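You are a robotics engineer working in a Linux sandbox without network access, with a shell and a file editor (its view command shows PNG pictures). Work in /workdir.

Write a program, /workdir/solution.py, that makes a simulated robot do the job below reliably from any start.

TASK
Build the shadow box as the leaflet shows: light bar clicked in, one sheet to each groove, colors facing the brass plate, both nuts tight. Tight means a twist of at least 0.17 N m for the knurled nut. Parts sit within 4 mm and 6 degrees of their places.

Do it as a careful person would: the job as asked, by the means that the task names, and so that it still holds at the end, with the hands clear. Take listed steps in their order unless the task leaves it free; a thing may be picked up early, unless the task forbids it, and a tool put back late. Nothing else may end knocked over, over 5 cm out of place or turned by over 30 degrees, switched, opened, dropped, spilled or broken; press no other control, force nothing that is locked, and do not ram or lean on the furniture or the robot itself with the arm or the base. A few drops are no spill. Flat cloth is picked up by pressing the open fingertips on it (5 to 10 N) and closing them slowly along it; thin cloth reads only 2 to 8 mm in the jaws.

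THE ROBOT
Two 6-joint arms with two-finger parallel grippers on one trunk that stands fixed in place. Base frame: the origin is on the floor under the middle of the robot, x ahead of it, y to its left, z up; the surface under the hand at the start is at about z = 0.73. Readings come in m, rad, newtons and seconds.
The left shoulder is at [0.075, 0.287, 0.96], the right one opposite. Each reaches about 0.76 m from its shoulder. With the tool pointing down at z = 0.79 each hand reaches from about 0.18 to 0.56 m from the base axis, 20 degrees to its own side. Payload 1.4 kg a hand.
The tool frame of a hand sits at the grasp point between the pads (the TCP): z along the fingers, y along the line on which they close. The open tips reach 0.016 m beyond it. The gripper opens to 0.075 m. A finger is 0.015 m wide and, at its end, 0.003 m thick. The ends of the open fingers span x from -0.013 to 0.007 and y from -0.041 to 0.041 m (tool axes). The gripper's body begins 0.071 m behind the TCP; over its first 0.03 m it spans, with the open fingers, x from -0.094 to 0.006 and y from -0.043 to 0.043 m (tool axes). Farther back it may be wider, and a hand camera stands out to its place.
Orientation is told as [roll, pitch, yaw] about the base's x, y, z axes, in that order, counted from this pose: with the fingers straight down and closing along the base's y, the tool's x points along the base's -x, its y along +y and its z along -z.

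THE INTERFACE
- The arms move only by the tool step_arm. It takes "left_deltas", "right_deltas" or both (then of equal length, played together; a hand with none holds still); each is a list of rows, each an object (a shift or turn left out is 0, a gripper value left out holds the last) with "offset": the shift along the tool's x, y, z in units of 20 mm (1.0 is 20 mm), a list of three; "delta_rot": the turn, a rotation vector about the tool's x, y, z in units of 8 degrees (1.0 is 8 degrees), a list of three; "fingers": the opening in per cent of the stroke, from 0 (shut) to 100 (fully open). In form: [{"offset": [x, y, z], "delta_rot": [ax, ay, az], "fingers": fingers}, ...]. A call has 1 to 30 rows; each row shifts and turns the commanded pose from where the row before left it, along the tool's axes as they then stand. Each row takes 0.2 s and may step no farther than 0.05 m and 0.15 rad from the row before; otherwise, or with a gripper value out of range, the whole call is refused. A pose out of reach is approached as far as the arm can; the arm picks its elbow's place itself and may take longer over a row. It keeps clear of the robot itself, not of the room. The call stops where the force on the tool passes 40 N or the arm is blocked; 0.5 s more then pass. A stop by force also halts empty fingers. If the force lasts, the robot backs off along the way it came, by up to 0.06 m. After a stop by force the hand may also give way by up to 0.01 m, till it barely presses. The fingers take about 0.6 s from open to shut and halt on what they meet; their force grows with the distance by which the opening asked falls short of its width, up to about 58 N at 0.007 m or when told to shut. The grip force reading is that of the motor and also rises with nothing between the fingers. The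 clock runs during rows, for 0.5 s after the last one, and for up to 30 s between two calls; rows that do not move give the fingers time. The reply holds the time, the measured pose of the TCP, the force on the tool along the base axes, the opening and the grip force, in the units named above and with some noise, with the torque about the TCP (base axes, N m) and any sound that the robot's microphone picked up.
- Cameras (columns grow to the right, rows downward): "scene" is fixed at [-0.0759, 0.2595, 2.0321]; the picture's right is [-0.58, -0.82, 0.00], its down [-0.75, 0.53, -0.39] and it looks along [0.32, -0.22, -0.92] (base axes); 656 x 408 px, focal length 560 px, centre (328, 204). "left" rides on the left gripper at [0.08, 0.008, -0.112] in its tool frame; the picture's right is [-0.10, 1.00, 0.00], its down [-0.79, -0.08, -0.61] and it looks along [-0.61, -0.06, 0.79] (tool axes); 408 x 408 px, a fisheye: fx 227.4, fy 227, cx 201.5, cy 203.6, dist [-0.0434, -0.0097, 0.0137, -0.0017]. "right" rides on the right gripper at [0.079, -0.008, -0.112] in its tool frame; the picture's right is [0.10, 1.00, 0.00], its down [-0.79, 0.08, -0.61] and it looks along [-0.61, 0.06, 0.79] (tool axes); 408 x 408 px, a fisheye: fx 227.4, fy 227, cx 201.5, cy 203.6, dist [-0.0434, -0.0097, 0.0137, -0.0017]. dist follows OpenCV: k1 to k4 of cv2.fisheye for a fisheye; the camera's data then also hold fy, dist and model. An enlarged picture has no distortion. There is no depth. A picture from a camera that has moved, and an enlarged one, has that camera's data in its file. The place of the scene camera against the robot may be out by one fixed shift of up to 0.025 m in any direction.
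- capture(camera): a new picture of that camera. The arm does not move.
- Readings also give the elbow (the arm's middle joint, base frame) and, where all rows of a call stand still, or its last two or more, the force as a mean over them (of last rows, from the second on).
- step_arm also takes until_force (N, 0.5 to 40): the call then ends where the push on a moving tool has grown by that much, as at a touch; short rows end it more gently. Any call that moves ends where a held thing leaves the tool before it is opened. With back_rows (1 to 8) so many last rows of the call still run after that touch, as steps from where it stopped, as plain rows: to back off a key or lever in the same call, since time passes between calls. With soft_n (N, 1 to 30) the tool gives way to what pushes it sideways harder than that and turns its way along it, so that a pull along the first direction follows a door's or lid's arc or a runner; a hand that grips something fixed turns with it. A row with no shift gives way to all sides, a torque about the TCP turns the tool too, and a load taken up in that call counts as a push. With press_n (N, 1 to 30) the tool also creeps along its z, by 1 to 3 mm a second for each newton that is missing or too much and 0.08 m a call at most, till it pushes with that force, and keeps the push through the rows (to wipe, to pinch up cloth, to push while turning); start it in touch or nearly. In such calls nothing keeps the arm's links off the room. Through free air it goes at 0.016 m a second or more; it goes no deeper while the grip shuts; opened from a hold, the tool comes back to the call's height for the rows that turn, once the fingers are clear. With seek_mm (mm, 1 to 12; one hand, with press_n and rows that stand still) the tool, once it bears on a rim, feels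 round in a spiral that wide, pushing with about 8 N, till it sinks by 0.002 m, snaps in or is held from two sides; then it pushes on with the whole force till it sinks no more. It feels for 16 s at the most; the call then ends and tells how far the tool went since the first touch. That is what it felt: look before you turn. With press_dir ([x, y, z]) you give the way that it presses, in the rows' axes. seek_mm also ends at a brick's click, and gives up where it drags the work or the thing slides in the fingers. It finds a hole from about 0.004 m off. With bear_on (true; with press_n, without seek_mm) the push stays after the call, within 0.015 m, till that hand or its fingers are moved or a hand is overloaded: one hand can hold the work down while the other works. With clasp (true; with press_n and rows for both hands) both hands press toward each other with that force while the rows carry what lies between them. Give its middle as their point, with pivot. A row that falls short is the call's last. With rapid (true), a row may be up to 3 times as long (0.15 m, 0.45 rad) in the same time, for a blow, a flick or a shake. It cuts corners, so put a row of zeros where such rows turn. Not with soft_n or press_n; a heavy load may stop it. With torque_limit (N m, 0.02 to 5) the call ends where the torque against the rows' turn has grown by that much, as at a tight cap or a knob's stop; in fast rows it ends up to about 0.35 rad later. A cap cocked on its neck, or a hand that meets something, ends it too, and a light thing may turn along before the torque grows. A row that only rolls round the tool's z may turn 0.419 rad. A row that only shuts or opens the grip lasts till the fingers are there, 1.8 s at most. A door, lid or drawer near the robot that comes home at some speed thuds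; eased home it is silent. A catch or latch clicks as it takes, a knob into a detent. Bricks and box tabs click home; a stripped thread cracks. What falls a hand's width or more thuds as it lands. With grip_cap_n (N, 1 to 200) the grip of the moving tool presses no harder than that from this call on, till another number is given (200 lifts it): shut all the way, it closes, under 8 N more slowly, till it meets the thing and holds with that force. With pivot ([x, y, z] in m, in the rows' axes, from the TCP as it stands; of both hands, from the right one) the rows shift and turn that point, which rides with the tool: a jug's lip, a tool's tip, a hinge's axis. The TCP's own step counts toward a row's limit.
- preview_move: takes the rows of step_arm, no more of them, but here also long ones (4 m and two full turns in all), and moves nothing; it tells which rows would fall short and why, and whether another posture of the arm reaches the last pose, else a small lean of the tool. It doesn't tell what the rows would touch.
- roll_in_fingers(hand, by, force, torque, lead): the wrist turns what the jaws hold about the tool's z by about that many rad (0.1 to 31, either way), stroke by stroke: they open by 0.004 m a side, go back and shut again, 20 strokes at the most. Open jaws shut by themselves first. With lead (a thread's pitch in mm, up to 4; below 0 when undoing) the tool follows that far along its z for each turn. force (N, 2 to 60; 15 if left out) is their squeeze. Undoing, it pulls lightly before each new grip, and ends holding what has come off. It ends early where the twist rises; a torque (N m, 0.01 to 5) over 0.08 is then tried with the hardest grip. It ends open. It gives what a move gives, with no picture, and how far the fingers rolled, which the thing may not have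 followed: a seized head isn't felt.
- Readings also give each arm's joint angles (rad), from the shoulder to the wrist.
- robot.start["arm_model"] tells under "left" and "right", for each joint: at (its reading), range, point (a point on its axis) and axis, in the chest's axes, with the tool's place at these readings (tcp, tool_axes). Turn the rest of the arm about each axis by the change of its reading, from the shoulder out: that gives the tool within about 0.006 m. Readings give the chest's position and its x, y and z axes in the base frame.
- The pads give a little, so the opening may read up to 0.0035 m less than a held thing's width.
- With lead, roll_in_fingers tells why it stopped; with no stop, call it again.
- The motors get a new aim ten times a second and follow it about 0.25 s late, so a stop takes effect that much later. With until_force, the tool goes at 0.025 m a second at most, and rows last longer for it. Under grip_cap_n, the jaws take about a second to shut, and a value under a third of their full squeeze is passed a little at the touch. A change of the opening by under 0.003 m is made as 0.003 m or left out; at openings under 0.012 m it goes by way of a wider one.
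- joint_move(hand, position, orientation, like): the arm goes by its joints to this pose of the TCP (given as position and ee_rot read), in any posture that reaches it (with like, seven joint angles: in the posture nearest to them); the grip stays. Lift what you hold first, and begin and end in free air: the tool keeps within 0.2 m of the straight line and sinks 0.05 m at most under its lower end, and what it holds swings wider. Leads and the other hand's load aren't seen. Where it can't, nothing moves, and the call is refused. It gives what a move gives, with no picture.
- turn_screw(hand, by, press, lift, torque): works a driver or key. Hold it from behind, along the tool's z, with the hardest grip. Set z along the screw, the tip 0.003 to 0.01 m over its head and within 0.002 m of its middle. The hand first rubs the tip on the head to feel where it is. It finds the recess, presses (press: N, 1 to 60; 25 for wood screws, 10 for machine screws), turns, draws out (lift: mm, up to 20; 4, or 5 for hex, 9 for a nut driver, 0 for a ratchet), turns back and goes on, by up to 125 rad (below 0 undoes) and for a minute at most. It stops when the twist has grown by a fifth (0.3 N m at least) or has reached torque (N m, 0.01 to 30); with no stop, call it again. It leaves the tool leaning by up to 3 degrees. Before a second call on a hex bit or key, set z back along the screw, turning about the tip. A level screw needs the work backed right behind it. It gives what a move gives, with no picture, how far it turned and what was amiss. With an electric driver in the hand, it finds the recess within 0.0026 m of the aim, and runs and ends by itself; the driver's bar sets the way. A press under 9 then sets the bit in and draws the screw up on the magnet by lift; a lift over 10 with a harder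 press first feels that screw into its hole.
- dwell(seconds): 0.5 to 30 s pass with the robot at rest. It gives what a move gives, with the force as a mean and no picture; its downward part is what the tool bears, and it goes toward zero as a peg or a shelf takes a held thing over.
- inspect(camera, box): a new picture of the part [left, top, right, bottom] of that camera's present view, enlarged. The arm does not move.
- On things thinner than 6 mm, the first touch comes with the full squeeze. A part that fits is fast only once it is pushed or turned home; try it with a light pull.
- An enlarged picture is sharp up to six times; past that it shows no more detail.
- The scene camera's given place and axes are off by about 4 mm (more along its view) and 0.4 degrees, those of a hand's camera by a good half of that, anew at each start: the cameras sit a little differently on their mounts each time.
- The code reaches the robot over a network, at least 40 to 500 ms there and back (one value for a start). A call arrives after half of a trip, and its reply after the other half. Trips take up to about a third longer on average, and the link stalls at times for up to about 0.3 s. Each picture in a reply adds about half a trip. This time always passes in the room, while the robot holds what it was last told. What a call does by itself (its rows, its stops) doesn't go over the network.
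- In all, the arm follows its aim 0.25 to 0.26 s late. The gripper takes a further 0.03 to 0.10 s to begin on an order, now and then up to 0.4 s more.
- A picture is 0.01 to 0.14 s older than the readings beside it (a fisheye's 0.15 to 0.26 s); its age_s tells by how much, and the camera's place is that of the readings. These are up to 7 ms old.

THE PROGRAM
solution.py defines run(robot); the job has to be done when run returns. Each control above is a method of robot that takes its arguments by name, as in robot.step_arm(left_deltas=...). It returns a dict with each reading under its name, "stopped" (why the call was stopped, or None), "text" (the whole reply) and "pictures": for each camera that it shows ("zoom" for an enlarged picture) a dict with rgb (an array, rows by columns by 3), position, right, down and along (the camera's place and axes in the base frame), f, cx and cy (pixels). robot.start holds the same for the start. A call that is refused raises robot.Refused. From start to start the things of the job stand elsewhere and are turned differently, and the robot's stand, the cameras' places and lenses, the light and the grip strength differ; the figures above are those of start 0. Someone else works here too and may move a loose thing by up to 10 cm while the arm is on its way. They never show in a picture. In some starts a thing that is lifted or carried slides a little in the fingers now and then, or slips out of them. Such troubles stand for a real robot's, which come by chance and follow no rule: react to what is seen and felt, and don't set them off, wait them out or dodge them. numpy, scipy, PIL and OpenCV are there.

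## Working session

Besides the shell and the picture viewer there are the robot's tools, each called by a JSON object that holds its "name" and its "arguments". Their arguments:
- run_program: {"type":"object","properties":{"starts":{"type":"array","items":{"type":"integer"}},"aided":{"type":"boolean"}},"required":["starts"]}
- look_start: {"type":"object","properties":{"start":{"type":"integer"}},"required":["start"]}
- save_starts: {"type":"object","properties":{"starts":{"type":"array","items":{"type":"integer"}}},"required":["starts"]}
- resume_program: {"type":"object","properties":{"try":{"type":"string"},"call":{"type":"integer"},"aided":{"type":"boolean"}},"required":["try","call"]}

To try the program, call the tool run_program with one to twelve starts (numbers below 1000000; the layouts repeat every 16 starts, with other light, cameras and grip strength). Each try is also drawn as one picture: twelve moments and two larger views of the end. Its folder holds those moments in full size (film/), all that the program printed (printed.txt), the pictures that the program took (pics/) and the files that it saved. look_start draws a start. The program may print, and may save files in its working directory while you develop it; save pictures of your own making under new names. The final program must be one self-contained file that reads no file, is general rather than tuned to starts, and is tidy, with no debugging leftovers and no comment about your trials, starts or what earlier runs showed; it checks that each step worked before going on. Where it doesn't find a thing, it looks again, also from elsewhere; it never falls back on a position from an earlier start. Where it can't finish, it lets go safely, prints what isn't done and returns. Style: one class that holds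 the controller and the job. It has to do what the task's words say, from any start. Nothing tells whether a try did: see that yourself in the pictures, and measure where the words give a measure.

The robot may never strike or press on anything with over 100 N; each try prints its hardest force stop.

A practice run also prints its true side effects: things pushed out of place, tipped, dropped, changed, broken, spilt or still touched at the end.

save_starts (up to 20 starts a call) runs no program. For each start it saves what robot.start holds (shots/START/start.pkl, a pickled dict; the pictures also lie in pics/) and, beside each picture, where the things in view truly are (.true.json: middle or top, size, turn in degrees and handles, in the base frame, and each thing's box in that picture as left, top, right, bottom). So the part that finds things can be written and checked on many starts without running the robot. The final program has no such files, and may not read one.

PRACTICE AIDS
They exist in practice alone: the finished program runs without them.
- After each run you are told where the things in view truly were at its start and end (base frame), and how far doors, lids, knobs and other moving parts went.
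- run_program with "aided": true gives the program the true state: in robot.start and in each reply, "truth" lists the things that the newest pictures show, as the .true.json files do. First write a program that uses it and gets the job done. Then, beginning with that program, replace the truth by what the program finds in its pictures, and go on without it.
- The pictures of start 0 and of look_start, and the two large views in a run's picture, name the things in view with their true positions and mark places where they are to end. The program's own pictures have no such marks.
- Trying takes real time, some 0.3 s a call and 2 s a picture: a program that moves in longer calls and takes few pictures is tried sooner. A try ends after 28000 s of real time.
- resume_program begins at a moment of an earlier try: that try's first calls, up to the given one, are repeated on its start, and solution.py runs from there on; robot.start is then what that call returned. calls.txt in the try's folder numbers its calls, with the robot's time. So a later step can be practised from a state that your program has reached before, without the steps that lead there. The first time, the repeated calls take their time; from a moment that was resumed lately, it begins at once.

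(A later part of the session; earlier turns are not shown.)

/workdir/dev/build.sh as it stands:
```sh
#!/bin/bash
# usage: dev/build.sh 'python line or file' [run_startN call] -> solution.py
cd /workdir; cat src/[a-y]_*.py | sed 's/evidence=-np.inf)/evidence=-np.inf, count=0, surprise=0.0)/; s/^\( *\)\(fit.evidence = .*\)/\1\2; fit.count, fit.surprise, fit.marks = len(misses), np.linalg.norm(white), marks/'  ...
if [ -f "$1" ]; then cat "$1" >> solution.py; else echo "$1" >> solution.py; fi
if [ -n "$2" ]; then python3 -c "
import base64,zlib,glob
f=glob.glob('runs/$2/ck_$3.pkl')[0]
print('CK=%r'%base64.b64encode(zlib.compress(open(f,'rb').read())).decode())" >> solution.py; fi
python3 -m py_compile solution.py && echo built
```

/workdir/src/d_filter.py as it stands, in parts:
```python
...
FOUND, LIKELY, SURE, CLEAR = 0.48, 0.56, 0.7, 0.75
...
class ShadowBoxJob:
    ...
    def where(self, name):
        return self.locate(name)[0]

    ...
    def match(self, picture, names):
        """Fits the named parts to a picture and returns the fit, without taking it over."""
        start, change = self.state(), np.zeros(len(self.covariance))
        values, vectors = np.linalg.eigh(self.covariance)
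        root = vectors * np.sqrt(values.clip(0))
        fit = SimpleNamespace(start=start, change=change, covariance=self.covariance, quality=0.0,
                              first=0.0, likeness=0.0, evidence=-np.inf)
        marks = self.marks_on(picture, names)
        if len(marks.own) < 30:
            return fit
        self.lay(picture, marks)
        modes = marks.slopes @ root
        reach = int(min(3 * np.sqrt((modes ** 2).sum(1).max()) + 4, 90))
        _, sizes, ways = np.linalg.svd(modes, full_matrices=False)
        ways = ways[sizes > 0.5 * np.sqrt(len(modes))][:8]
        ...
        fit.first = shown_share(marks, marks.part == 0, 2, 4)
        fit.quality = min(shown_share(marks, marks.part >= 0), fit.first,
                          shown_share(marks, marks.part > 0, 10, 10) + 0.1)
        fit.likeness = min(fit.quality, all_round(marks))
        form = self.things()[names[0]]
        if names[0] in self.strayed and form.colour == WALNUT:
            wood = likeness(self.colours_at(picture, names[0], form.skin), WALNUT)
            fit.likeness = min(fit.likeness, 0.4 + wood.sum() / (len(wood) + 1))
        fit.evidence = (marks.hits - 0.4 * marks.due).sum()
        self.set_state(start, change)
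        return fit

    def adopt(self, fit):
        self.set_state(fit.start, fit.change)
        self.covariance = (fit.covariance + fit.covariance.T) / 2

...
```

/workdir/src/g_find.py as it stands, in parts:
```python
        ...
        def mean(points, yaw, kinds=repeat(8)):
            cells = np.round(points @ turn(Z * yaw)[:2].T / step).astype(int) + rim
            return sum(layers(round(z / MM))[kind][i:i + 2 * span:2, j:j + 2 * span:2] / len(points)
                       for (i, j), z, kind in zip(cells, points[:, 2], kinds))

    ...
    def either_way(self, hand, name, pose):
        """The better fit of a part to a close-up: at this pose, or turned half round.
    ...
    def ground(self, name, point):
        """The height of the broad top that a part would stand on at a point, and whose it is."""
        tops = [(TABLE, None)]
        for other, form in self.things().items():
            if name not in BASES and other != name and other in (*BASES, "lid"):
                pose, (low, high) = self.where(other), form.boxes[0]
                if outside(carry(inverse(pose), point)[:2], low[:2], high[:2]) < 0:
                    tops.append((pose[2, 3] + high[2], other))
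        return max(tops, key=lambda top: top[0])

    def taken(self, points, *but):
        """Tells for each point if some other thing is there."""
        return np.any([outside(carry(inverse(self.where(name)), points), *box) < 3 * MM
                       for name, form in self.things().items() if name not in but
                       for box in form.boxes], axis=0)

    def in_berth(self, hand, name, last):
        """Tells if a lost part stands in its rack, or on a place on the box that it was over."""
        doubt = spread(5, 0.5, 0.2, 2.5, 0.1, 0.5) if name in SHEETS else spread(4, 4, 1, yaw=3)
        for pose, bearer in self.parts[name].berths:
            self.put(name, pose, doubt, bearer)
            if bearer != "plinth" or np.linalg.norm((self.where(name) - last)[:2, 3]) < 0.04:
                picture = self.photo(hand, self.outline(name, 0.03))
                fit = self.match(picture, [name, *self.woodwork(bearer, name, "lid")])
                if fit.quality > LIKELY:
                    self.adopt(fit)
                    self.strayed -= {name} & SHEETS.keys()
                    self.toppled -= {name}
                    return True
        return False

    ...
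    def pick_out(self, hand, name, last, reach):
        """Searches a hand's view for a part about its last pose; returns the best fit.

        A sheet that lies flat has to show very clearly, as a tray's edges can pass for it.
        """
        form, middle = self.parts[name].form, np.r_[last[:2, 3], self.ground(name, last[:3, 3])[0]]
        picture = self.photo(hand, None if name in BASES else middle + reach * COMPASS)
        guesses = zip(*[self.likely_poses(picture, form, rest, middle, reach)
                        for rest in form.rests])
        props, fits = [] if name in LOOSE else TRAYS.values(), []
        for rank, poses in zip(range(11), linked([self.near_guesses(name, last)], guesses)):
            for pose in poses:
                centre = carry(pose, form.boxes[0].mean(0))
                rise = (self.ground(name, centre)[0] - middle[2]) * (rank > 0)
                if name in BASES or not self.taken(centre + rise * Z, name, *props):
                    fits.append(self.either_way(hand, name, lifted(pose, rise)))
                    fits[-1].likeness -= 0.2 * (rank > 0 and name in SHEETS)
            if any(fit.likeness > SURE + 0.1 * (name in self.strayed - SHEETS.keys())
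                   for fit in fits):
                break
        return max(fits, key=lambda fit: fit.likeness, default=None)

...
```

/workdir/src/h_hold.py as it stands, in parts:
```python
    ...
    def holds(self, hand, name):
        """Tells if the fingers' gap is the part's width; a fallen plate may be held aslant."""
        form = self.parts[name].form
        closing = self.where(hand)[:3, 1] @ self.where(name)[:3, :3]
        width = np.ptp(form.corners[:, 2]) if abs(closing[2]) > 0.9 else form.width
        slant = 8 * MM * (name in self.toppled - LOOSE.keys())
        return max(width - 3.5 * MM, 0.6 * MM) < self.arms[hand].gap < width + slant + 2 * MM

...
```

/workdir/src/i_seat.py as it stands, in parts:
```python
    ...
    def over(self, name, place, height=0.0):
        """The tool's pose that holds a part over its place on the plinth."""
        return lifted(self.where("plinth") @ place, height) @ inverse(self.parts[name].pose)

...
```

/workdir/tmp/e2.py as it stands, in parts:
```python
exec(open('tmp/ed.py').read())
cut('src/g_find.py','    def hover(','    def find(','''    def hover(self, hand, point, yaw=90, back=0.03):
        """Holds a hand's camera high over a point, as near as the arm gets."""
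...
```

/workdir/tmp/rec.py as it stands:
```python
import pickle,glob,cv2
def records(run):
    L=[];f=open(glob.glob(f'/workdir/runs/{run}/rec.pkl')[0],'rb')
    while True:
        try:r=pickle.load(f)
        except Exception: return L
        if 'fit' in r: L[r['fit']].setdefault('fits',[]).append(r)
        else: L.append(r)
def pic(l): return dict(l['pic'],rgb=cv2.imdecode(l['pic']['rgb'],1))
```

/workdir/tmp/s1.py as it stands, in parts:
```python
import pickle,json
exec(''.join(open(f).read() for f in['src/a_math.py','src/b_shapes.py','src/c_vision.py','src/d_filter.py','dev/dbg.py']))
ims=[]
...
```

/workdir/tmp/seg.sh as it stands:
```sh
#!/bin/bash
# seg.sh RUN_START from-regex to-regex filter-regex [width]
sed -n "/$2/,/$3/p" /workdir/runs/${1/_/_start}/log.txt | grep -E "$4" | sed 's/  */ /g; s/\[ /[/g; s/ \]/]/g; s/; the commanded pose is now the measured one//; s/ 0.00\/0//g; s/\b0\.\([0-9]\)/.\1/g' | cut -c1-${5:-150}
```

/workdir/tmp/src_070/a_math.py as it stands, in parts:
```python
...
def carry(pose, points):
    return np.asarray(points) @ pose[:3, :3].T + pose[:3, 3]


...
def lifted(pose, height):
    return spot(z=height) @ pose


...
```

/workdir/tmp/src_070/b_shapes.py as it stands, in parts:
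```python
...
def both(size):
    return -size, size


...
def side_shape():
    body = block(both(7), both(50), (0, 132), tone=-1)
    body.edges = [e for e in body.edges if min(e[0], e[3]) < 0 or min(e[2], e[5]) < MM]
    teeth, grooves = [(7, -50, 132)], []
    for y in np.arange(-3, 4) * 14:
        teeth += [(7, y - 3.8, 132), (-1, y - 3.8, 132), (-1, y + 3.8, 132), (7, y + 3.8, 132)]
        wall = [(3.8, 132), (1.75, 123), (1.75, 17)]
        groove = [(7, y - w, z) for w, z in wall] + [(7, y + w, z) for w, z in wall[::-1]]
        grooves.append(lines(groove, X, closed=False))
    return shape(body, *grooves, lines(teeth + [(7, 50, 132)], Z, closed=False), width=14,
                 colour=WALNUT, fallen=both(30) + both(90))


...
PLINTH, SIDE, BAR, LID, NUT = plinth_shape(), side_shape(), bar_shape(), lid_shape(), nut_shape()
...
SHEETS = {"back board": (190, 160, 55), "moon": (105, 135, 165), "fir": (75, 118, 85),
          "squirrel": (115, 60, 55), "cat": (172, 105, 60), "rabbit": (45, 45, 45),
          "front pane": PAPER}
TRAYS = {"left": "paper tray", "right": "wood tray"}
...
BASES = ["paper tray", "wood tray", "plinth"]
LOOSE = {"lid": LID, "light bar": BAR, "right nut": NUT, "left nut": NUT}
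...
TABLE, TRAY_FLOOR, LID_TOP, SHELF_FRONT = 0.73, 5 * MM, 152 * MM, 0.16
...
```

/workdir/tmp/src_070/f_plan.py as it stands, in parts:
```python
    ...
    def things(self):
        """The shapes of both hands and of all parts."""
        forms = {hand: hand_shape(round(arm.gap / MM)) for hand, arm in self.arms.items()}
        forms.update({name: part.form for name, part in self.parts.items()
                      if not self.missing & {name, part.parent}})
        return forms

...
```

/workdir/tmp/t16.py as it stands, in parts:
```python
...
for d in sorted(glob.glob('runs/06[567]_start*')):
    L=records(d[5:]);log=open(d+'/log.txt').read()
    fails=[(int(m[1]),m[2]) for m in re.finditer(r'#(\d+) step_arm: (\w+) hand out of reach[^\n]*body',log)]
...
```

```bash
cd /workdir && python3 - <<'E'
import re
p='src/g_find.py'; s=open(p).read()
s=s.replace('''        """The height of the broad top that a part would stand on at a point, and whose it is."""
        tops = [(TABLE, None)]
        for other, form in self.things().items():
            if name not in BASES and other != name and other in (*BASES, "lid"):
''','''        """The height of the broad top that a part would stand on at a point, and whose it is."""
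        tops = [(TABLE, None)]
        bearers = BASES if self.parts[name].form is SIDE else (*BASES, "lid")
        for other, form in self.things().items():
            if name not in BASES and other != name and other in bearers:
''')
s=s.replace('''        """Tells if a lost part stands in its rack, or on a place on the box that it was over."""
''','''        """Tells if a lost part stands in its rack, or on a place on the box that it was over.

        A sheet in a groove has to show very clearly, as its neighbour can pass for it.
        """
''')
s=s.replace('''                if fit.quality > LIKELY:
                    self.adopt(fit)
                    self.strayed -=''','''                grooved = name in SHEETS and bearer == "plinth"
                if fit.quality > LIKELY and fit.first > 0.8 * grooved:
                    self.adopt(fit)
                    self.strayed -=''')
s=s.replace('''        A sheet that lies flat has to show very clearly, as a tray's edges can pass for it.
        """
        form, middle''','''        A sheet that lies flat has to show very clearly, as a tray's edges can pass for it.
        The edges of the lid or the plinth can pass for a side, which then lies within them.
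        """
        def vacant(pose):
            props = [] if name in LOOSE else TRAYS.values()
            return name in BASES or not self.taken(carry(pose, form.boxes[0].mean(0)), name, *props)

        form, middle''')
s=s.replace('''        props, fits = [] if name in LOOSE else TRAYS.values(), []
        for rank''','''        fits = []
        for rank''')
s=s.replace('''                if name in BASES or not self.taken(centre + rise * Z, name, *props):
                    fits.append(self.either_way(hand, name, lifted(pose, rise)))
                    fits[-1].likeness -= 0.2 * (rank > 0 and name in SHEETS)
''','''                if vacant(lifted(pose, rise)):
                    fit = self.either_way(hand, name, lifted(pose, rise))
                    fit.likeness -= 0.2 * (rank > 0 and name in SHEETS)
                    fits += [fit] if form is not SIDE or vacant(fit.pose) else []
''')
open(p,'w').write(s)
p='src/d_filter.py'; s=open(p).read()
s=s.replace('''                              first=0.0, likeness=0.0, evidence=-np.inf)''','''                              pose=self.where(names[0]), first=0.0, likeness=0.0, evidence=-np.inf)''')
s=s.replace('''        fit.evidence = (marks.hits - 0.4 * marks.due).sum()
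''','''        fit.evidence = (marks.hits - 0.4 * marks.due).sum()
        fit.pose = self.where(names[0])
''')
open(p,'w').write(s)
p='src/b_shapes.py'; s=open(p).read()
s=s.replace("fallen=both(30) + both(90))","fallen=both(30) + both(90) + both(106))")
open(p,'w').write(s)
E
diff -r src tmp/src_070 | head -150; awk 'length>100{print FILENAME": "FNR}' src/*.py; dev/build.sh 'STOP=5' 072_start137 350
```

```text
diff -r src/b_shapes.py tmp/src_070/b_shapes.py
93c93
<                  colour=WALNUT, fallen=both(30) + both(90) + both(106))
---
>                  colour=WALNUT, fallen=both(30) + both(90))
diff -r src/d_filter.py tmp/src_070/d_filter.py
66c66
<                 self.parts[name].berths.append((pose, TRAYS[hand]))
---
>                 self.parts[name].rack = pose, TRAYS[hand]
103,104c103
<             self.parts[name] = SimpleNamespace(index=len(self.covariance), form=form, origin=None,
<                                                berths=[])
---
>             self.parts[name] = SimpleNamespace(index=len(self.covariance), form=form, origin=None)
266c265
<                               pose=self.where(names[0]), first=0.0, likeness=0.0, evidence=-np.inf)
---
>                               first=0.0, likeness=0.0, evidence=-np.inf)
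312d310
<         fit.pose = self.where(names[0])
diff -r src/g_find.py tmp/src_070/g_find.py
87d86
<         bearers = BASES if self.parts[name].form is SIDE else (*BASES, "lid")
89c88
<             if name not in BASES and other != name and other in bearers:
---
>             if name not in BASES and other != name and other in (*BASES, "lid"):
101,118c100,109
<     def in_berth(self, hand, name, last):
<         """Tells if a lost part stands in its rack, or on a place on the box that it was over.
< 
<         A sheet in a groove has to show very clearly, as its neighbour can pass for it.
<         """
<         doubt = spread(5, 0.5, 0.2, 2.5, 0.1, 0.5) if name in SHEETS else spread(4, 4, 1, yaw=3)
<         for pose, bearer in self.parts[name].berths:
<             self.put(name, pose, doubt, bearer)
<             if bearer != "plinth" or np.linalg.norm((self.where(name) - last)[:2, 3]) < 0.04:
<                 picture = self.photo(hand, self.outline(name, 0.03))
<                 fit = self.match(picture, [name, *self.woodwork(bearer, name, "lid")])
<                 grooved = name in SHEETS and bearer == "plinth"
<                 if fit.quality > LIKELY and fit.first > 0.8 * grooved:
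<                     self.adopt(fit)
<                     self.strayed -= {name} & SHEETS.keys()
<                     self.toppled -= {name}
<                     return True
<         return False
---
>     def back_in_rack(self, hand, name):
>         """Tells if a sheet that was lost stands in its rack."""
>         pose, tray = self.parts[name].rack
>         self.put(name, pose, spread(5, 0.5, 0.2, 2.5, 0.1, 0.5), tray)
>         fit = self.match(self.photo(hand, self.outline(name, 0.03)), [name, tray])
>         if fit.quality > LIKELY:
>             self.adopt(fit)
>             self.strayed.discard(name)
>             self.toppled.discard(name)
>         return fit.quality > LIKELY
134d124
<         The edges of the lid or the plinth can pass for a side, which then lies within them.
136,139d125
<         def vacant(pose):
<             props = [] if name in LOOSE else TRAYS.values()
<             return name in BASES or not self.taken(carry(pose, form.boxes[0].mean(0)), name, *props)
< 
144c130
<         fits = []
---
>         props, fits = [] if name in LOOSE else TRAYS.values(), []
149,152c135,137
<                 if vacant(lifted(pose, rise)):
<                     fit = self.either_way(hand, name, lifted(pose, rise))
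<                     fit.likeness -= 0.2 * (rank > 0 and name in SHEETS)
<                     fits += [fit] if form is not SIDE or vacant(fit.pose) else []
---
>                 if name in BASES or not self.taken(centre + rise * Z, name, *props):
>                     fits.append(self.either_way(hand, name, lifted(pose, rise)))
>                     fits[-1].likeness -= 0.2 * (rank > 0 and name in SHEETS)
179c164
<             if self.in_berth(hand, name, last):
---
>             if name in SHEETS and self.back_in_rack(hand, name):
diff -r src/h_hold.py tmp/src_070/h_hold.py
65c65
<             raise Setback(f"the {name} binds in its rack", name, self.parts[name].berths[0][1])
---
>             raise Setback(f"the {name} binds in its rack", name, self.parts[name].rack[1])
diff -r src/i_seat.py tmp/src_070/i_seat.py
46d45
<         self.parts[name].berths.append((place, "plinth"))
109,110c108,110
<     def see_home(self, hand, name, place, doubt):
<         """Sees that a part that has left a hand stands in its place."""
---
>     def leave(self, hand, name, place, gap, doubt):
>         """Lets go of a part that is home, and sees that it stays there."""
>         self.let_go(hand, name, place, gap, doubt)
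115,118d114
< 
<     def leave(self, hand, name, place, gap, doubt):
<         self.let_go(hand, name, place, gap, doubt)
<         self.see_home(hand, name, place, doubt)
diff -r src/j_steps.py tmp/src_070/j_steps.py
64d63
<         """A sheet that has slipped into its groove is left there if it is seen to be home."""
71,81c70,71
<         yaws, doubt = np.r_[fan(35, 30), fan(130, 15)], spread(2, 0.5, 0.5, 0.3, 0.3, 0.3)
<         self.begin(name)
<         grooved = self.parts[name].parent == "plinth"
<         if grooved:
<             with suppress(Setback):
<                 self.park("left")
<                 self.post_cameras("left", name, lifted(place, 122 * MM), yaws)
<                 return self.see_home("left", name, place, doubt)
<         gap = 9 * MM if grooved else 20 * MM
<         hand, _ = self.take(name, "left", plans, gap, 0.122, edge_pinches(76.4, 100))
<         self.bring(hand, name, place, 114 * MM, yaws * HANDS[hand])
---
>         hand, _ = self.take(name, "left", plans, 20 * MM, 0.122, edge_pinches(76.4, 100))
>         self.bring(hand, name, place, 114 * MM, np.r_[fan(35, 30), fan(130, 15)] * HANDS[hand])
85c75
<         self.leave(hand, name, place, 7 * MM, doubt)
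---
>         self.leave(hand, name, place, 7 * MM, spread(2, 0.5, 0.5, 0.3, 0.3, 0.3))
built
```

{"name": "resume_program", "arguments": {"try": "072_start137", "call": 350, "aided": true}}

```text
start 137: the program ran to its end; ended at 1022 s after 531 calls; force stops 0; side effects: none; picture: runs/073_start137/film.png
truly, at the start (base frame, m): shadow box plinth middle [0.303, 0.01, 0.813], turned -6.0 degrees; grooved side middle [0.235, 0.195, 0.801], turned -90.0 degrees; grooved side middle [0.385, 0.195, 0.801], turned -90.0 degrees; rabbit paper-cut middle [0.312, 0.328, 0.791], turned -90.0 degrees; cat paper-cut middle [0.436, 0.328, 0.791], turned -90.0 degrees; squirrel paper-cut middle [0.188, 0.328, 0.791], turned -90.0 degrees; fir paper-cut middle [0.374, 0.328, 0.791], turned -90.0 degrees; moon paper-cut middle [0.249, 0.328, 0.791], turned -90.0 degrees; front pane middle [0.385, -0.288, 0.791], turned -90.0 degrees; back board middle [0.435, -0.289, 0.791], turned -90.0 degrees; shadow box lid middle [0.222, -0.287, 0.753], turned -90.0 degrees; light bar middle [0.315, -0.265, 0.739], turned 87.0 degrees; knurled nut middle [0.431, -0.402, 0.742], turned -17.0 degrees; knurled nut middle [0.328, -0.389, 0.742], turned 90.0 degrees; woodwork tray middle [0.305, -0.288, 0.742], turned -90.0 degrees; paper-cut tray middle [0.31, 0.29, 0.742], turned -90.0 degrees
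truly, at the end (base frame, m): shadow box plinth middle [0.28, 0.002, 0.813], turned -89.0 degrees; grooved side middle [0.235, 0.195, 0.801], turned -90.0 degrees; grooved side middle [0.376, 0.023, 0.759], turned 1.0 degrees; rabbit paper-cut middle [0.312, 0.328, 0.791], turned -90.0 degrees; cat paper-cut middle [0.436, 0.328, 0.791], turned -90.0 degrees; squirrel paper-cut middle [0.188, 0.328, 0.791], turned -90.0 degrees; fir paper-cut middle [0.374, 0.328, 0.791], turned -90.0 degrees; moon paper-cut middle [0.249, 0.328, 0.791], turned -90.0 degrees; front pane middle [0.383, -0.277, 0.791], turned -95.0 degrees; back board middle [0.434, -0.281, 0.791], turned -95.0 degrees; shadow box lid middle [0.223, -0.264, 0.753], turned -95.0 degrees; light bar middle [0.315, 0.002, 0.762], turned 91.0 degrees; knurled nut middle [0.424, -0.393, 0.742], turned -21.0 degrees; knurled nut middle [0.322, -0.373, 0.742], turned 85.0 degrees; paper-cut tray middle [0.31, 0.29, 0.742], turned -90.0 degrees; woodwork tray middle [0.307, -0.27, 0.742], turned -95.0 degrees
Setback: the right side has slipped from the fingers.
Setback: the left arm does not reach there.
Setback: the fingers do not get round the right side.
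Setback: the fingers have missed the right side.
Setback: the right side is not to be found.
Not done: set in the right side, set in the left side.
```

```bash
cd /workdir && tmp/seg.sh 073_137 '.' 'end t' 'pick|!!|truth|front|see|grip' 200 | head -70
```

```text
 truth#350 grooved side [375 23 759 1 109]
 truth#350 knurled nut [328 -389 742 90 0]
 grip left 75.0 -> 75.0 (0 N)
!! right side: the right side has slipped from the fingers @fit_side>bring>bring>sight_load
 ?? model off: cat [57. -1. 0.] right side [84. 103. -66.] rabbit [-129. -0. 0.] moon [56. -1. 0.] fir [119. -1. 0.] squirrel [-129. -1. 0.] front pane [-54. 8. 0.] back board [46. 6. 0.]
 grip right .0 -> .0 (38 N)
 pick berth right right side False [0] q0.11 first .11 n462
 pick[24] right right side at [291. -234. 775.] 2 .21 .06 .23 .10 .25 .32 .20 .11 .18 .41 .15 .30 .22 .49 .24 .48 .23 .15 .13 .21 .35 .20 .61 .18 .03 .19 .19 .37 .32 .12 .20 .17 .10 .38 .35 .25 .21 .3
 grip right 75.0 -> 74.6 (0 N)
 front[67] right side -9.0 14/.42 5/.37
 grip left 30.0 -> 30.2 (0 N)
 see[68] left q0.32/.31/.53/.27/.37 n144 s3.4 right side [23.2 -8.9 -5.8] [-6.22 -7.15 1.97] 
 see[69] left q0.52/.52/.58/.66/.55 n127 s1.5 right side [9.4 7.2 .8] [5.15 -3.77 -2.72] 
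!! right side: the left arm does not reach there @fit_side>take_to>take>set_right>take_up>take_hold>glide>posture
 ?? model off: cat [57. -1. 0.] right side [87. 240. -13.] rabbit [-129. -1. 0.] moon [56. -1. 0.] fir [119. -1. 0.] squirrel [-129. -1. 0.] front pane [-54. 8. 0.] back board [46. 6. 0.]
 grip right 75.0 -> 74.6 (0 N)
 front[70] right side -99.0 2/.40 5/.40
!! right side: the fingers do not get round the right side @fit_side>take_to>take>set_right>take_up
 ?? model off: cat [57. -1. 0.] right side [219. 238. -13.] rabbit [-129. -1. 0.] moon [56. -1. 0.] fir [119. -1. 0.] squirrel [-129. -1. 0.] front pane [-54. 8. 0.] back board [46. 6. 0.]
 grip right .0 -> .0 (42 N)
 pick berth right right side False
 pick[75] right right side NONE .28 .52 .30 .55 .35 .07 .29 .36 .15 .53 .02 .18 .21 .21 .51 .31 .07 .12 .11 .53 .27 .25 .20 .18 .10 .45 .11 .14 .11 .11 .36 .38 .10 .17 .14 .40 .20 .08 .12 .23 .45 .24 
 grip right .0 -> .0 (42 N)
 pick berth right right side False
 pick[159] right right side NONE .36 .28 .19 .48 .25 .27 .33 .15 .27 .11 .27 .31 .15 .49 .17 .28 .03 .24 .47 .14 .13 .10 .11 .28 .26 .16 .07 .24 .50 .17 .06 .16 .15 .48 .19 .15 .23 .10 .49 .24 .03 .38
 grip right .0 -> .0 (41 N)
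 pick berth right right side False
 pick[243] right right side at [293. -355. 758.] -3 .39 .40 .27 .46 .18 .02 .02 .36 .31 .16 .29 .11 .16 .24 .10 .02 .06 .06 .03 .06 .03 .34 .31 .58 .17 .06 .05 .12 .11 .05 .09 .21 .19 .10 .24 .01 .08 
 grip right 75.0 -> 75.0 (0 N)
 front[249] right side 50.0 -7/.36 -34/.21
 grip right 30.0 -> 30.4 (0 N)
 see[250] right q0.63/.60/.70/.09/.11 n131 s2.5 right side [18.4 1.7 -5.3] [1.22 -1.69 1.17] 
 see[251] right q0.74/.69/.75/.75/.79 n126 s1.3 right side [-.6 1.5 4.2] [-.2 -.2 .05] 
 truth#644 front pane [386 -282 791 -93 2]
 truth#644 shadow box lid [223 -275 753 -93 0]
 truth#644 knurled nut [325 -381 742 87 0]
 truth#644 woodwork tray [306 -279 742 -93 0]
 truth#645 back board [434 -281 791 -95 0]
 truth#645 shadow box lid [223 -265 753 -94 0]
 truth#645 knurled nut [424 -393 742 -21 0]
 truth#645 knurled nut [322 -373 742 85 0]
 truth#645 woodwork tray [307 -270 742 -95 0]
 grip right .0 -> .0 (40 N)
 grip right 30.0 -> 29.8 (0 N)
!! right side: the fingers have missed the right side @fit_side>take_to>take>set_right>take_up>take_hold
 ?? model off: cat [57. -2. 0.] right side [90. 382. -11.] lid [-7. 29. 0.] rabbit [-129. -2. 0.] moon [56. -1. 0.] right nut [-13. 23. 0.] left nut [-14. 16. -0.] fir [119. -1. 0.] squirrel [-129. -1
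 grip right .0 -> .0 (43 N)
 pick berth right right side False
 pick[255] right right side NONE .43 .47 .54 .38 .33 .18 .26 .10 .47 .07 .10 .27 .29 .33 .31 .18 .51 .06 .04 .17 .21 .10 .25 .13 .08 .31 .17 .43 .22 .05 .30 .19 .32 .09 .24 .19 .47 .13 .15 .32 .25 .49
 grip right .0 -> .0 (44 N)
 pick berth right right side False
 pick[314] right right side NONE .39 .31 .30 .40 .23 .16 .13 .08 .49 .26 .09 .31 .17 .37 .14 .20 .27 .08 .39 .09 .17 .14 .05 .37 .25 .07 .26 .11 .36 .21 .17 .26 .14 .18 .18 .11 .30 .03 .40 .30 .13 .17
 grip right .0 -> .0 (43 N)
 pick berth right right side False
 pick[384] right right side NONE .41 .24 .41 .26 .15 .10 .29 .27 .40 .12 .23 .33 .23 .28 .21 .07 .27 .12 .29 .12 .42 .01 .21 .48 .03 .42 .24 .09 .41 .03 .07 .21 .25 .03 .06 .18 .08 .06 .08 .08 .26 .27
 grip right .0 -> .0 (42 N)
 pick berth right right side False
 pick[419] right right side NONE .38 .35 .25 .45 .18 .21 .10 .16 .21 .29 .24 .29 .18 .36 .14 .21 .22 .10 .21 .15 .19 .30 .08 .31 .05 .08 .13 .17 .39 .14 .25 .22 .09 .37 .16 .14 .27 .18 .11 .39 .16 .10
!! right side: the right side is not to be found @fit_side>take_to>take>begin>find
 ?? model off: cat [57. -2. 0.] lid [-7. 29. 0.] rabbit [-129. -2. 0.] moon [56. -1. 0.] right nut [-13. 23. 0.] left nut [-14. 16. -0.] fir [119. -1. 0.] squirrel [-129. -1. 0.] front pane [-58. 18. 
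 grip left 42.2 -> 42.2 (0 N)
 grip right 12.0 -> 12.0 (0 N)
```

```bash
cd /workdir && grep -H -E "front\[[0-9]+\] (right side|left side|light bar|left nut|right nut)" runs/0[4-7]*/log.txt | sed 's/runs\///; s/\/log.txt//' | cut -c1-90 | tail -70; python3 tmp/w.py 2 1 073_137=1:2 raw
```

```text
041_start41: front[55] light bar 86.0 81/0.80 73/0.57
045_start9: front[57] light bar 86.0 58/0.75 49/0.53
046_start25: front[69] light bar 86.0 66/0.70 58/0.52
048_start13: front[64] light bar 98.0 37/0.50 40/0.66
048_start2: front[60] light bar 93.0 55/0.46 76/0.60
048_start2: front[63] light bar 93.0 79/0.63 54/0.45
048_start2: front[70] light bar 89.0 38/0.39 73/0.61
048_start2: front[75] light bar 89.0 76/0.60 41/0.40
048_start2: front[151] left side -89.0 19/0.40 -194/0.06
048_start4: front[101] left side -147.0 28/0.50 16/0.50
048_start4: front[160] left side -155.0 57/0.48 7/0.33
048_start4: front[249] left side -64.0 27/0.30 41/0.26
048_start4: front[279] left side 37.0 -45/0.11 -43/0.13
049_start4: front[11] left side -93.0 41/0.49 35/0.49
049_start4: front[45] left side -91.0 405/0.75 -61/0.08
051_start2: front[10] light bar 94.0 32/0.50 45/0.66
052_start57: front[43] light bar 86.0 80/0.85 70/0.58
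065_start73: front[52] light bar 86.0 31/0.37 27/0.37
066_start89: front[80] light bar 86.0 23/0.36 19/0.36
067_start89: front[52] light bar 86.0 14/0.35 9/0.34
069_start100: front[162] right nut -93.0 46/0.72 31/0.59
069_start105: front[60] light bar 86.0 49/0.40 43/0.39
072_start137: front[45] light bar 86.0 52/0.40 45/0.39
072_start137: front[69] light bar 88.0 40/0.38 38/0.38
072_start137: front[92] light bar 90.0 33/0.37 29/0.35
072_start137: front[148] light bar 86.0 40/0.38 36/0.37
072_start137: front[226] right side 78.0 34/0.62 7/0.46
072_start137: front[282] right side -141.0 37/0.64 38/0.64
072_start137: front[338] right side -76.0 62/0.70 42/0.68
072_start137: front[396] right side 129.0 35/0.52 43/0.49
073_start137: front[67] right side -9.0 14/0.42 5/0.37
073_start137: front[70] right side -99.0 2/0.40 5/0.40
073_start137: front[249] right side 50.0 -7/0.36 -34/0.21
```

View /workdir/tmp/m.png

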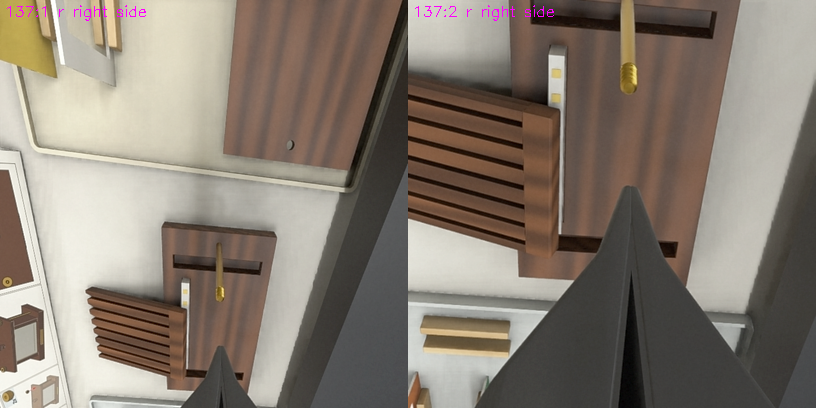

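```bash
cd /workdir && python3 - <<'E'
p='src/g_find.py'; s=open(p).read()
s=s.replace('''        form, middle = self.parts[name].form, np.r_[last[:2, 3], self.ground(name, last[:3, 3])[0]]
''','''        form = self.parts[name].form
        middle = np.r_[last[:2, 3], TABLE if form is SIDE else self.ground(name, last[:3, 3])[0]]
''')
open(p,'w').write(s)
E
grep -H -E "pick\[[0-9]+\] \w+ (right side|left side) at" runs/0[4-6]*/log.txt | sed 's/runs\///; s/\/log.txt//' | python3 -c "
import sys,re
for l in sys.stdin:
    v=[float(x) for x in re.findall(r' (0\.\d\d)',l)]
    print(l[:85].split(' 0.')[0], max(v) if v else None, len(v))
"; dev/build.sh $'STOP=5\ndef body(j): j.recover(()); j.run()' 072_start137 350
```

```text
046_start47: pick[82] left left side at [306. 201. 734.] -89 0.77 5
048_start1: pick[95] left right side at [488. 208. 734.] -89 0.74 16
048_start1: pick[129] left left side at [338. 204. 734.] -88 0.69 28
048_start13: pick[95] left right side at [468.  97. 734.] -89 0.72 20
048_start13: pick[113] left left side at [324.  97. 734.] -89 0.82 5
048_start13: pick[121] left left side at [335.  97. 734.] -89 0.82 5
048_start2: pick[81] left right side at [431. 151. 735.] -89 0.66 29
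048_start2: pick[126] left left side at [327. 148. 747.] -89 0.58 26
048_start4: pick[72] left right side at [549. 201. 734.] -88 0.84 9
048_start4: pick[100] left left side at [461. 222. 746.] -93 0.71 8
048_start4: pick[134] left left side at [324. 227. 735.] 101 0.68 26
048_start4: pick[239] left left side at [506. 432. 739.] 170 0.65 28
048_start4: pick[266] left left side at [627. 431. 737.] 174 0.6 28
048_start8: pick[63] left right side at [422. 169. 735.] -89 0.75 5
048_start8: pick[74] right right side at [289. -17. 754.] 179 0.83 5
048_start8: pick[91] left left side at [275. 167. 734.] -89 0.77 5
049_start4: pick[10] left left side at [460. 221. 743.] -91 0.71 10
049_start4: pick[41] left left side at [409. 209. 747.] -90 0.86 30
059_start67: pick[127] left left side at [339. 138. 734.] -91 0.79 55
065_start70: pick[151] left left side at [320. 200. 732.] -90 0.74 55
065_start72: pick[59] left right side at [419. 169. 735.] -89 0.79 53
065_start73: pick[77] left left side at [245. 191. 735.] -90 0.79 52
065_start74: pick[113] left left side at [373. 138. 734.] -91 0.82 5
065_start77: pick[133] left left side at [330.  96. 734.] -89 0.8 50
065_start79: pick[84] left left side at [289. 199. 733.] -89 0.74 52
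065_start80: pick[87] left left side at [245. 146. 733.] -92 0.79 54
065_start81: pick[99] left left side at [344. 207. 735.] -88 0.75 54
069_start102: pick[81] left left side at [331. 198. 734.] -90 0.77 54
built
```

{"name": "resume_program", "arguments": {"try": "072_start137", "call": 350, "aided": true}}

```text
start 137: the program ran to its end; ended at 1072 s after 533 calls; force stops 0; side effects: none; picture: runs/074_start137/film.png
truly, at the start (base frame, m): shadow box plinth middle [0.303, 0.01, 0.813], turned -6.0 degrees; grooved side middle [0.235, 0.195, 0.801], turned -90.0 degrees; grooved side middle [0.385, 0.195, 0.801], turned -90.0 degrees; rabbit paper-cut middle [0.312, 0.328, 0.791], turned -90.0 degrees; cat paper-cut middle [0.436, 0.328, 0.791], turned -90.0 degrees; squirrel paper-cut middle [0.188, 0.328, 0.791], turned -90.0 degrees; fir paper-cut middle [0.374, 0.328, 0.791], turned -90.0 degrees; moon paper-cut middle [0.249, 0.328, 0.791], turned -90.0 degrees; front pane middle [0.385, -0.288, 0.791], turned -90.0 degrees; back board middle [0.435, -0.289, 0.791], turned -90.0 degrees; shadow box lid middle [0.222, -0.287, 0.753], turned -90.0 degrees; light bar middle [0.315, -0.265, 0.739], turned 87.0 degrees; knurled nut middle [0.431, -0.402, 0.742], turned -17.0 degrees; knurled nut middle [0.328, -0.389, 0.742], turned 90.0 degrees; woodwork tray middle [0.305, -0.288, 0.742], turned -90.0 degrees; paper-cut tray middle [0.31, 0.29, 0.742], turned -90.0 degrees
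truly, at the end (base frame, m): shadow box plinth middle [0.28, 0.002, 0.813], turned -89.0 degrees; grooved side middle [0.235, 0.195, 0.801], turned -90.0 degrees; grooved side middle [0.375, 0.023, 0.759], turned 1.0 degrees; rabbit paper-cut middle [0.312, 0.328, 0.791], turned -90.0 degrees; cat paper-cut middle [0.436, 0.328, 0.791], turned -90.0 degrees; squirrel paper-cut middle [0.188, 0.328, 0.791], turned -90.0 degrees; fir paper-cut middle [0.374, 0.328, 0.791], turned -90.0 degrees; moon paper-cut middle [0.249, 0.328, 0.791], turned -90.0 degrees; front pane middle [0.382, -0.28, 0.791], turned -92.0 degrees; back board middle [0.432, -0.282, 0.791], turned -92.0 degrees; shadow box lid middle [0.223, -0.275, 0.753], turned -92.0 degrees; light bar middle [0.315, 0.002, 0.762], turned 91.0 degrees; knurled nut middle [0.429, -0.395, 0.742], turned -19.0 degrees; knurled nut middle [0.326, -0.379, 0.742], turned 88.0 degrees; paper-cut tray middle [0.31, 0.29, 0.742], turned -90.0 degrees; woodwork tray middle [0.306, -0.278, 0.742], turned -92.0 degrees
Setback: the right side is not where it was.
Setback: the right side is not where it was.
Setback: the left arm has stopped: out of reach.
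Setback: the fingers have missed the right side.
Setback: the right side is not where it was.
Not done: set in the right side, set in the left side.
```

```bash
cd /workdir && tmp/seg.sh 074_137 '.' 'end t' 'pick|!!|truth|front|see' 420 | grep -v model | head -50; cat tmp/w.py
```

```text
 truth#350 grooved side [375 23 759 1 109]
 truth#350 knurled nut [328 -389 742 90 0]
 pick berth right right side False [0] q0.22 first .22 n503
 pick[13] right right side at [288. -82. 801.] -118 .18 .06 .27 .26 .26 .24 .20 .25 .30 .52 .44 .68 .30 .17 .21 .33 .43 .57 .40 .34 .10 .16 .17 .49 .15 .47 .28 .12 .57 .41 .21 .23 .30 .20 .09 .09 .45 .20 .31 .08 .24 .22 .18 .47 .10 .22 .01 .24 .20 .21 .57 .23 .52 .29 .16 .29 .25 .43 .17 .52 .29 .16 .21 .10 .25 .22 .28 .10 .10 .16 .23 .50 .08 .34 ev 68
 front[76] right side 15.0 48/.56 32/.54
 see[77] left q0.11/.10/.15/.29/.07 n314 s4.0 FAIL right side [0. -0. 0.] [0. 0. 0.] 
!! right side: the right side is not where it was @fit_side>take_to>take>set_right>take_up>take_hold
 pick berth right right side False
 pick[89] right right side at [291. -234. 773.] 3 .28 .04 .27 .10 .27 .33 .08 .15 .25 .28 .60 .21 .22 .12 .52 .18 .50 .07 .12 .30 .12 .44 .04 .09 .34 .19 .29 .45 .27 .10 .02 .37 .44 .29 .51 .33 .17 .20 .14 .11 .31 .24 .14 .29 .38 .40 .09 .47 .22 .19 .09 .27 .44 .17 .51 .25 .13 .30 .11 .56 .35 .17 .22 .15 .06 .16 .37 .20 ev 53
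 front[147] right side -9.0 13/.42 6/.36
 see[148] left q0.30/.31/.37/.32/.31 n147 s3.1 FAIL right side [0. 0. 0.] [0. 0. -0.] 
!! right side: the right side is not where it was @fit_side>take_to>take>set_right>take_up>take_hold
 pick berth right right side False
 pick[173] right right side NONE .63 .44 .17 .18 .31 .20 .12 .16 .39 .28 .17 .21 .08 .11 .28 .34 .19 .23 .23 .15 .13 .13 .13 .53 .30 .06 .20 .20 .27 .38 .25 .07 .38 .06 .27 .32 .08 .19 .12 .31 .14 .28 .14 .28 .22 .14 .23 .24 .12 .47 .29 .23 .36 .32 .29 .09 .09 .25 .29 .08 .24 ev 33
 pick berth right right side False
 pick[235] right right side NONE .46 .24 .20 .30 .31 .39 .14 .34 .40 .22 .41 .17 .08 .21 .19 .42 .23 .35 .12 .07 .28 .26 .19 .50 .22 .19 .19 .24 .37 .11 .27 .21 .27 .05 .06 .16 .08 .29 .15 .49 .28 .24 .23 .26 .13 .33 .19 .29 .16 .09 .43 .11 .32 .27 .45 .05 .20 .20 .10 .13 .23 .46 ev 16
 pick berth right right side False
 pick[312] right right side at [292. -367. 777.] -9 .59 .26 .15 .09 .12 .26 .18 .13 .24 .10 .21 .06 .25 .14 .14 .27 .08 .27 .07 .11 .25 .37 .09 .35 .21 .41 .21 .28 .28 .14 .33 .11 .10 .05 .09 .28 .15 .62 .08 .14 .07 .10 .34 .36 .11 .03 .35 .17 .39 .15 .01 .22 .22 .13 .12 .04 .10 .23 .37 .10 .29 .26 .10 .24 .18 .06 .27 ev 45
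 front[342] right side 78.0 -7/.36 3/.41
 see[343] left q0.21/.25/.27/.48/.78 n81 s2.5 right side [26.2 -16.8 -19.4] [-.04 .68 -6.76] 
!! right side: the left arm has stopped: out of reach @fit_side>take_to>take>set_right>take_up>take_hold>glide>play>play
 front[344] right side -47.0 39/.65 39/.65
 see[345] right q0.67/.67/.61/.19/.08 n177 s2.0 right side [3.5 -7.2 1.2] [.43 -.39 -.51] 
 see[346] right q0.68/.68/.68/.80 n273 s3.1 right side [-19.7 9. 9.5] [-1.03 -1.12 -14.56] 
 truth#753 front pane [382 -281 791 -92 2]
 truth#753 back board [432 -282 791 -92 3]
 truth#753 shadow box lid [223 -275 753 -92 0]
 truth#753 knurled nut [429 -395 742 -19 0]
 truth#753 knurled nut [326 -380 742 88 0]
 truth#753 woodwork tray [306 -278 742 -92 0]
!! right side: the fingers have missed the right side @fit_side>take_to>take>set_right>take_up>take_hold
 pick berth right right side False
 pick[356] right right side NONE .53 .33 .48 .27 .26 .14 .33 .15 .55 .19 .10 .32 .20 .43 .11 .20 .46 .10 .38 .12 .24 .40 .23 .28 .27 .14 .35 .09 .44 .18 .08 .27 .28 .06 .19 .21 .36 .22 .42 .17 .17 .19 .50 .32 .06 .27 .14 .06 .19 .48 .27 .49 ev 46
 pick berth right right side False
 pick[449] right right side at [158. -344. 776.] 171 .32 .50 .15 .34 .19 .06 .13 .20 .44 .15 .20 .23 .17 .44 .05 .08 .34 .15 .34 .21 .14 .09 .22 .50 .23 .20 .28 .08 .42 .21 .08 .29 .11 .36 .31 .06 .10 .06 .41 .12 .20 .27 .07 .34 .05 .09 .14 .09 .59 .08 .13 .22 .22 .25 ev 33
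 front[455] right side 17.0 3/.42 7/.40
 see[456] right q0.11/.15/.35/.35/.18 n193 s2.8 FAIL right side [-0. -0. 0.] [-0. -0. 0.] 
!! right side: the right side is not where it was @fit_side>take_to>take>set_right>take_up>take_hold
import sys,cv2,numpy as np;sys.path.insert(0,'/workdir/tmp')
from rec import *
# w.py ncols scale run:sel,sel ... [raw] : pictures with the best fit's marks
n=int(sys.argv[1]);S=int(408*float(sys.argv[2]));ims=[]
for a in sys.argv[3:]:
  if a=='raw': continue
  run,ws=a.split('=');L=records(run.replace('_','_start'));sel=[]
  for w in ws.split(','):
    if w[0].isdigit() or w[0]=='-':
        a=w.split(':');sel+=[i%len(L) for i in range(int(a[0]),int(a[-1])+1)]
    else: sel+=[i for i,l in enumerate(L) if l['tag']==w]
  for i in sel:
    im=pic(L[i])['rgb'][...,::-1];k=S/max(im.shape[:2])
    im=cv2.resize((255*(im/255.)**.8).astype(np.uint8),None,fx=k,fy=k,interpolation=cv2.INTER_CUBIC)
    for f in sorted(L[i].get('fits',[]),key=lambda f:f['q'])[-1:] if 'raw' not in sys.argv else []:
        if f['px'] is not None:
            for p,h in zip(f['px'],f['hits']): cv2.circle(im,(int(p[0]*k*16-8),int(p[1]*k*16-8)),12,(0,255,0) if h>.4 else (0,0,255),-1,cv2.LINE_AA,4)
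    im=np.pad(im,((0,S-im.shape[0]),(0,S-im.shape[1]),(0,0)));cv2.putText(im,f"{run[4:]}:{i} {L[i]['cam'][0]} {L[i]['tag']}",(4,16),0,.5,(255,0,255),1);ims.append(im)
ims+=[ims[0]*0]*(-len(ims)%n)
cv2.imwrite('/workdir/tmp/m.png',np.vstack([np.hstack(ims[i:i+n]) for i in range(0,len(ims),n)]))
```

```bash
cd /workdir && python3 tmp/w.py 6 0.55 074_137=1:30; sed -n 1,166p src/c_vision.py | grep -n -A28 "def template"
```

```text
58:def template(form, rest):
59-    """A resting shape from above: marks on its edges, their courses, spots on it and round it."""
60-    upward = (form.edges[:, 6:12].reshape(-1, 2, 3) @ rest[2, :3]).max(1)
61-    edges = form.edges[upward > upward.max() - 0.01]
62-    starts, ends = carry(rest, edges[:, :3]), carry(rest, edges[:, 3:6])
63-    run = np.r_[0, np.cumsum(np.linalg.norm(ends - starts, axis=1))]
64-    places = np.interp((np.arange(120) + 0.5) / 120 * run[-1], run, range(len(run)))
65-    which = places.astype(int)
66-    courses = (ends - starts)[which]
67-    marks = starts[which] + (places - which)[:, None] * courses
68-    top, half = Z * np.median(marks[:, 2]), np.ptp(marks, axis=0) / 2
69-    spots = top + half * [(x, y, 0) for x in np.linspace(-0.7, 0.7, 6) for y in both(0.4)]
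70-    rim = COMPASS * (half + 7 * MM)
71-    halo = [top + rim[k] + np.outer(np.linspace(-0.4, 0.4, 5), rim[k - 1]) for k in range(4)]
72-    return marks, np.arctan2(courses[:, 1], courses[:, 0]), spots, halo
73-
74-
75-def screened(form, points, eye):
76-    """Which points a shape hides from the eye; a piece that houses the eye hides nothing."""
77-    hidden = np.zeros(len(points), bool)
78-    for planes in form.planes:
79-        start = points[~hidden] @ planes[:, :3].T + planes[:, 3] + 0.25 * MM
80-        end = planes[:, :3] @ eye + planes[:, 3] + 0.25 * MM
81-        share = start / np.where(abs(start - end) < 1e-12, -1e-12, start - end)
82-        enters = np.where(end < start, share, 0).max(1, initial=0)
83-        leaves = np.where(end >= start, share, 1).min(1, initial=1)
84-        hidden[~hidden] = (enters < leaves) & (end.max() > 0)
85-    return hidden
86-
```

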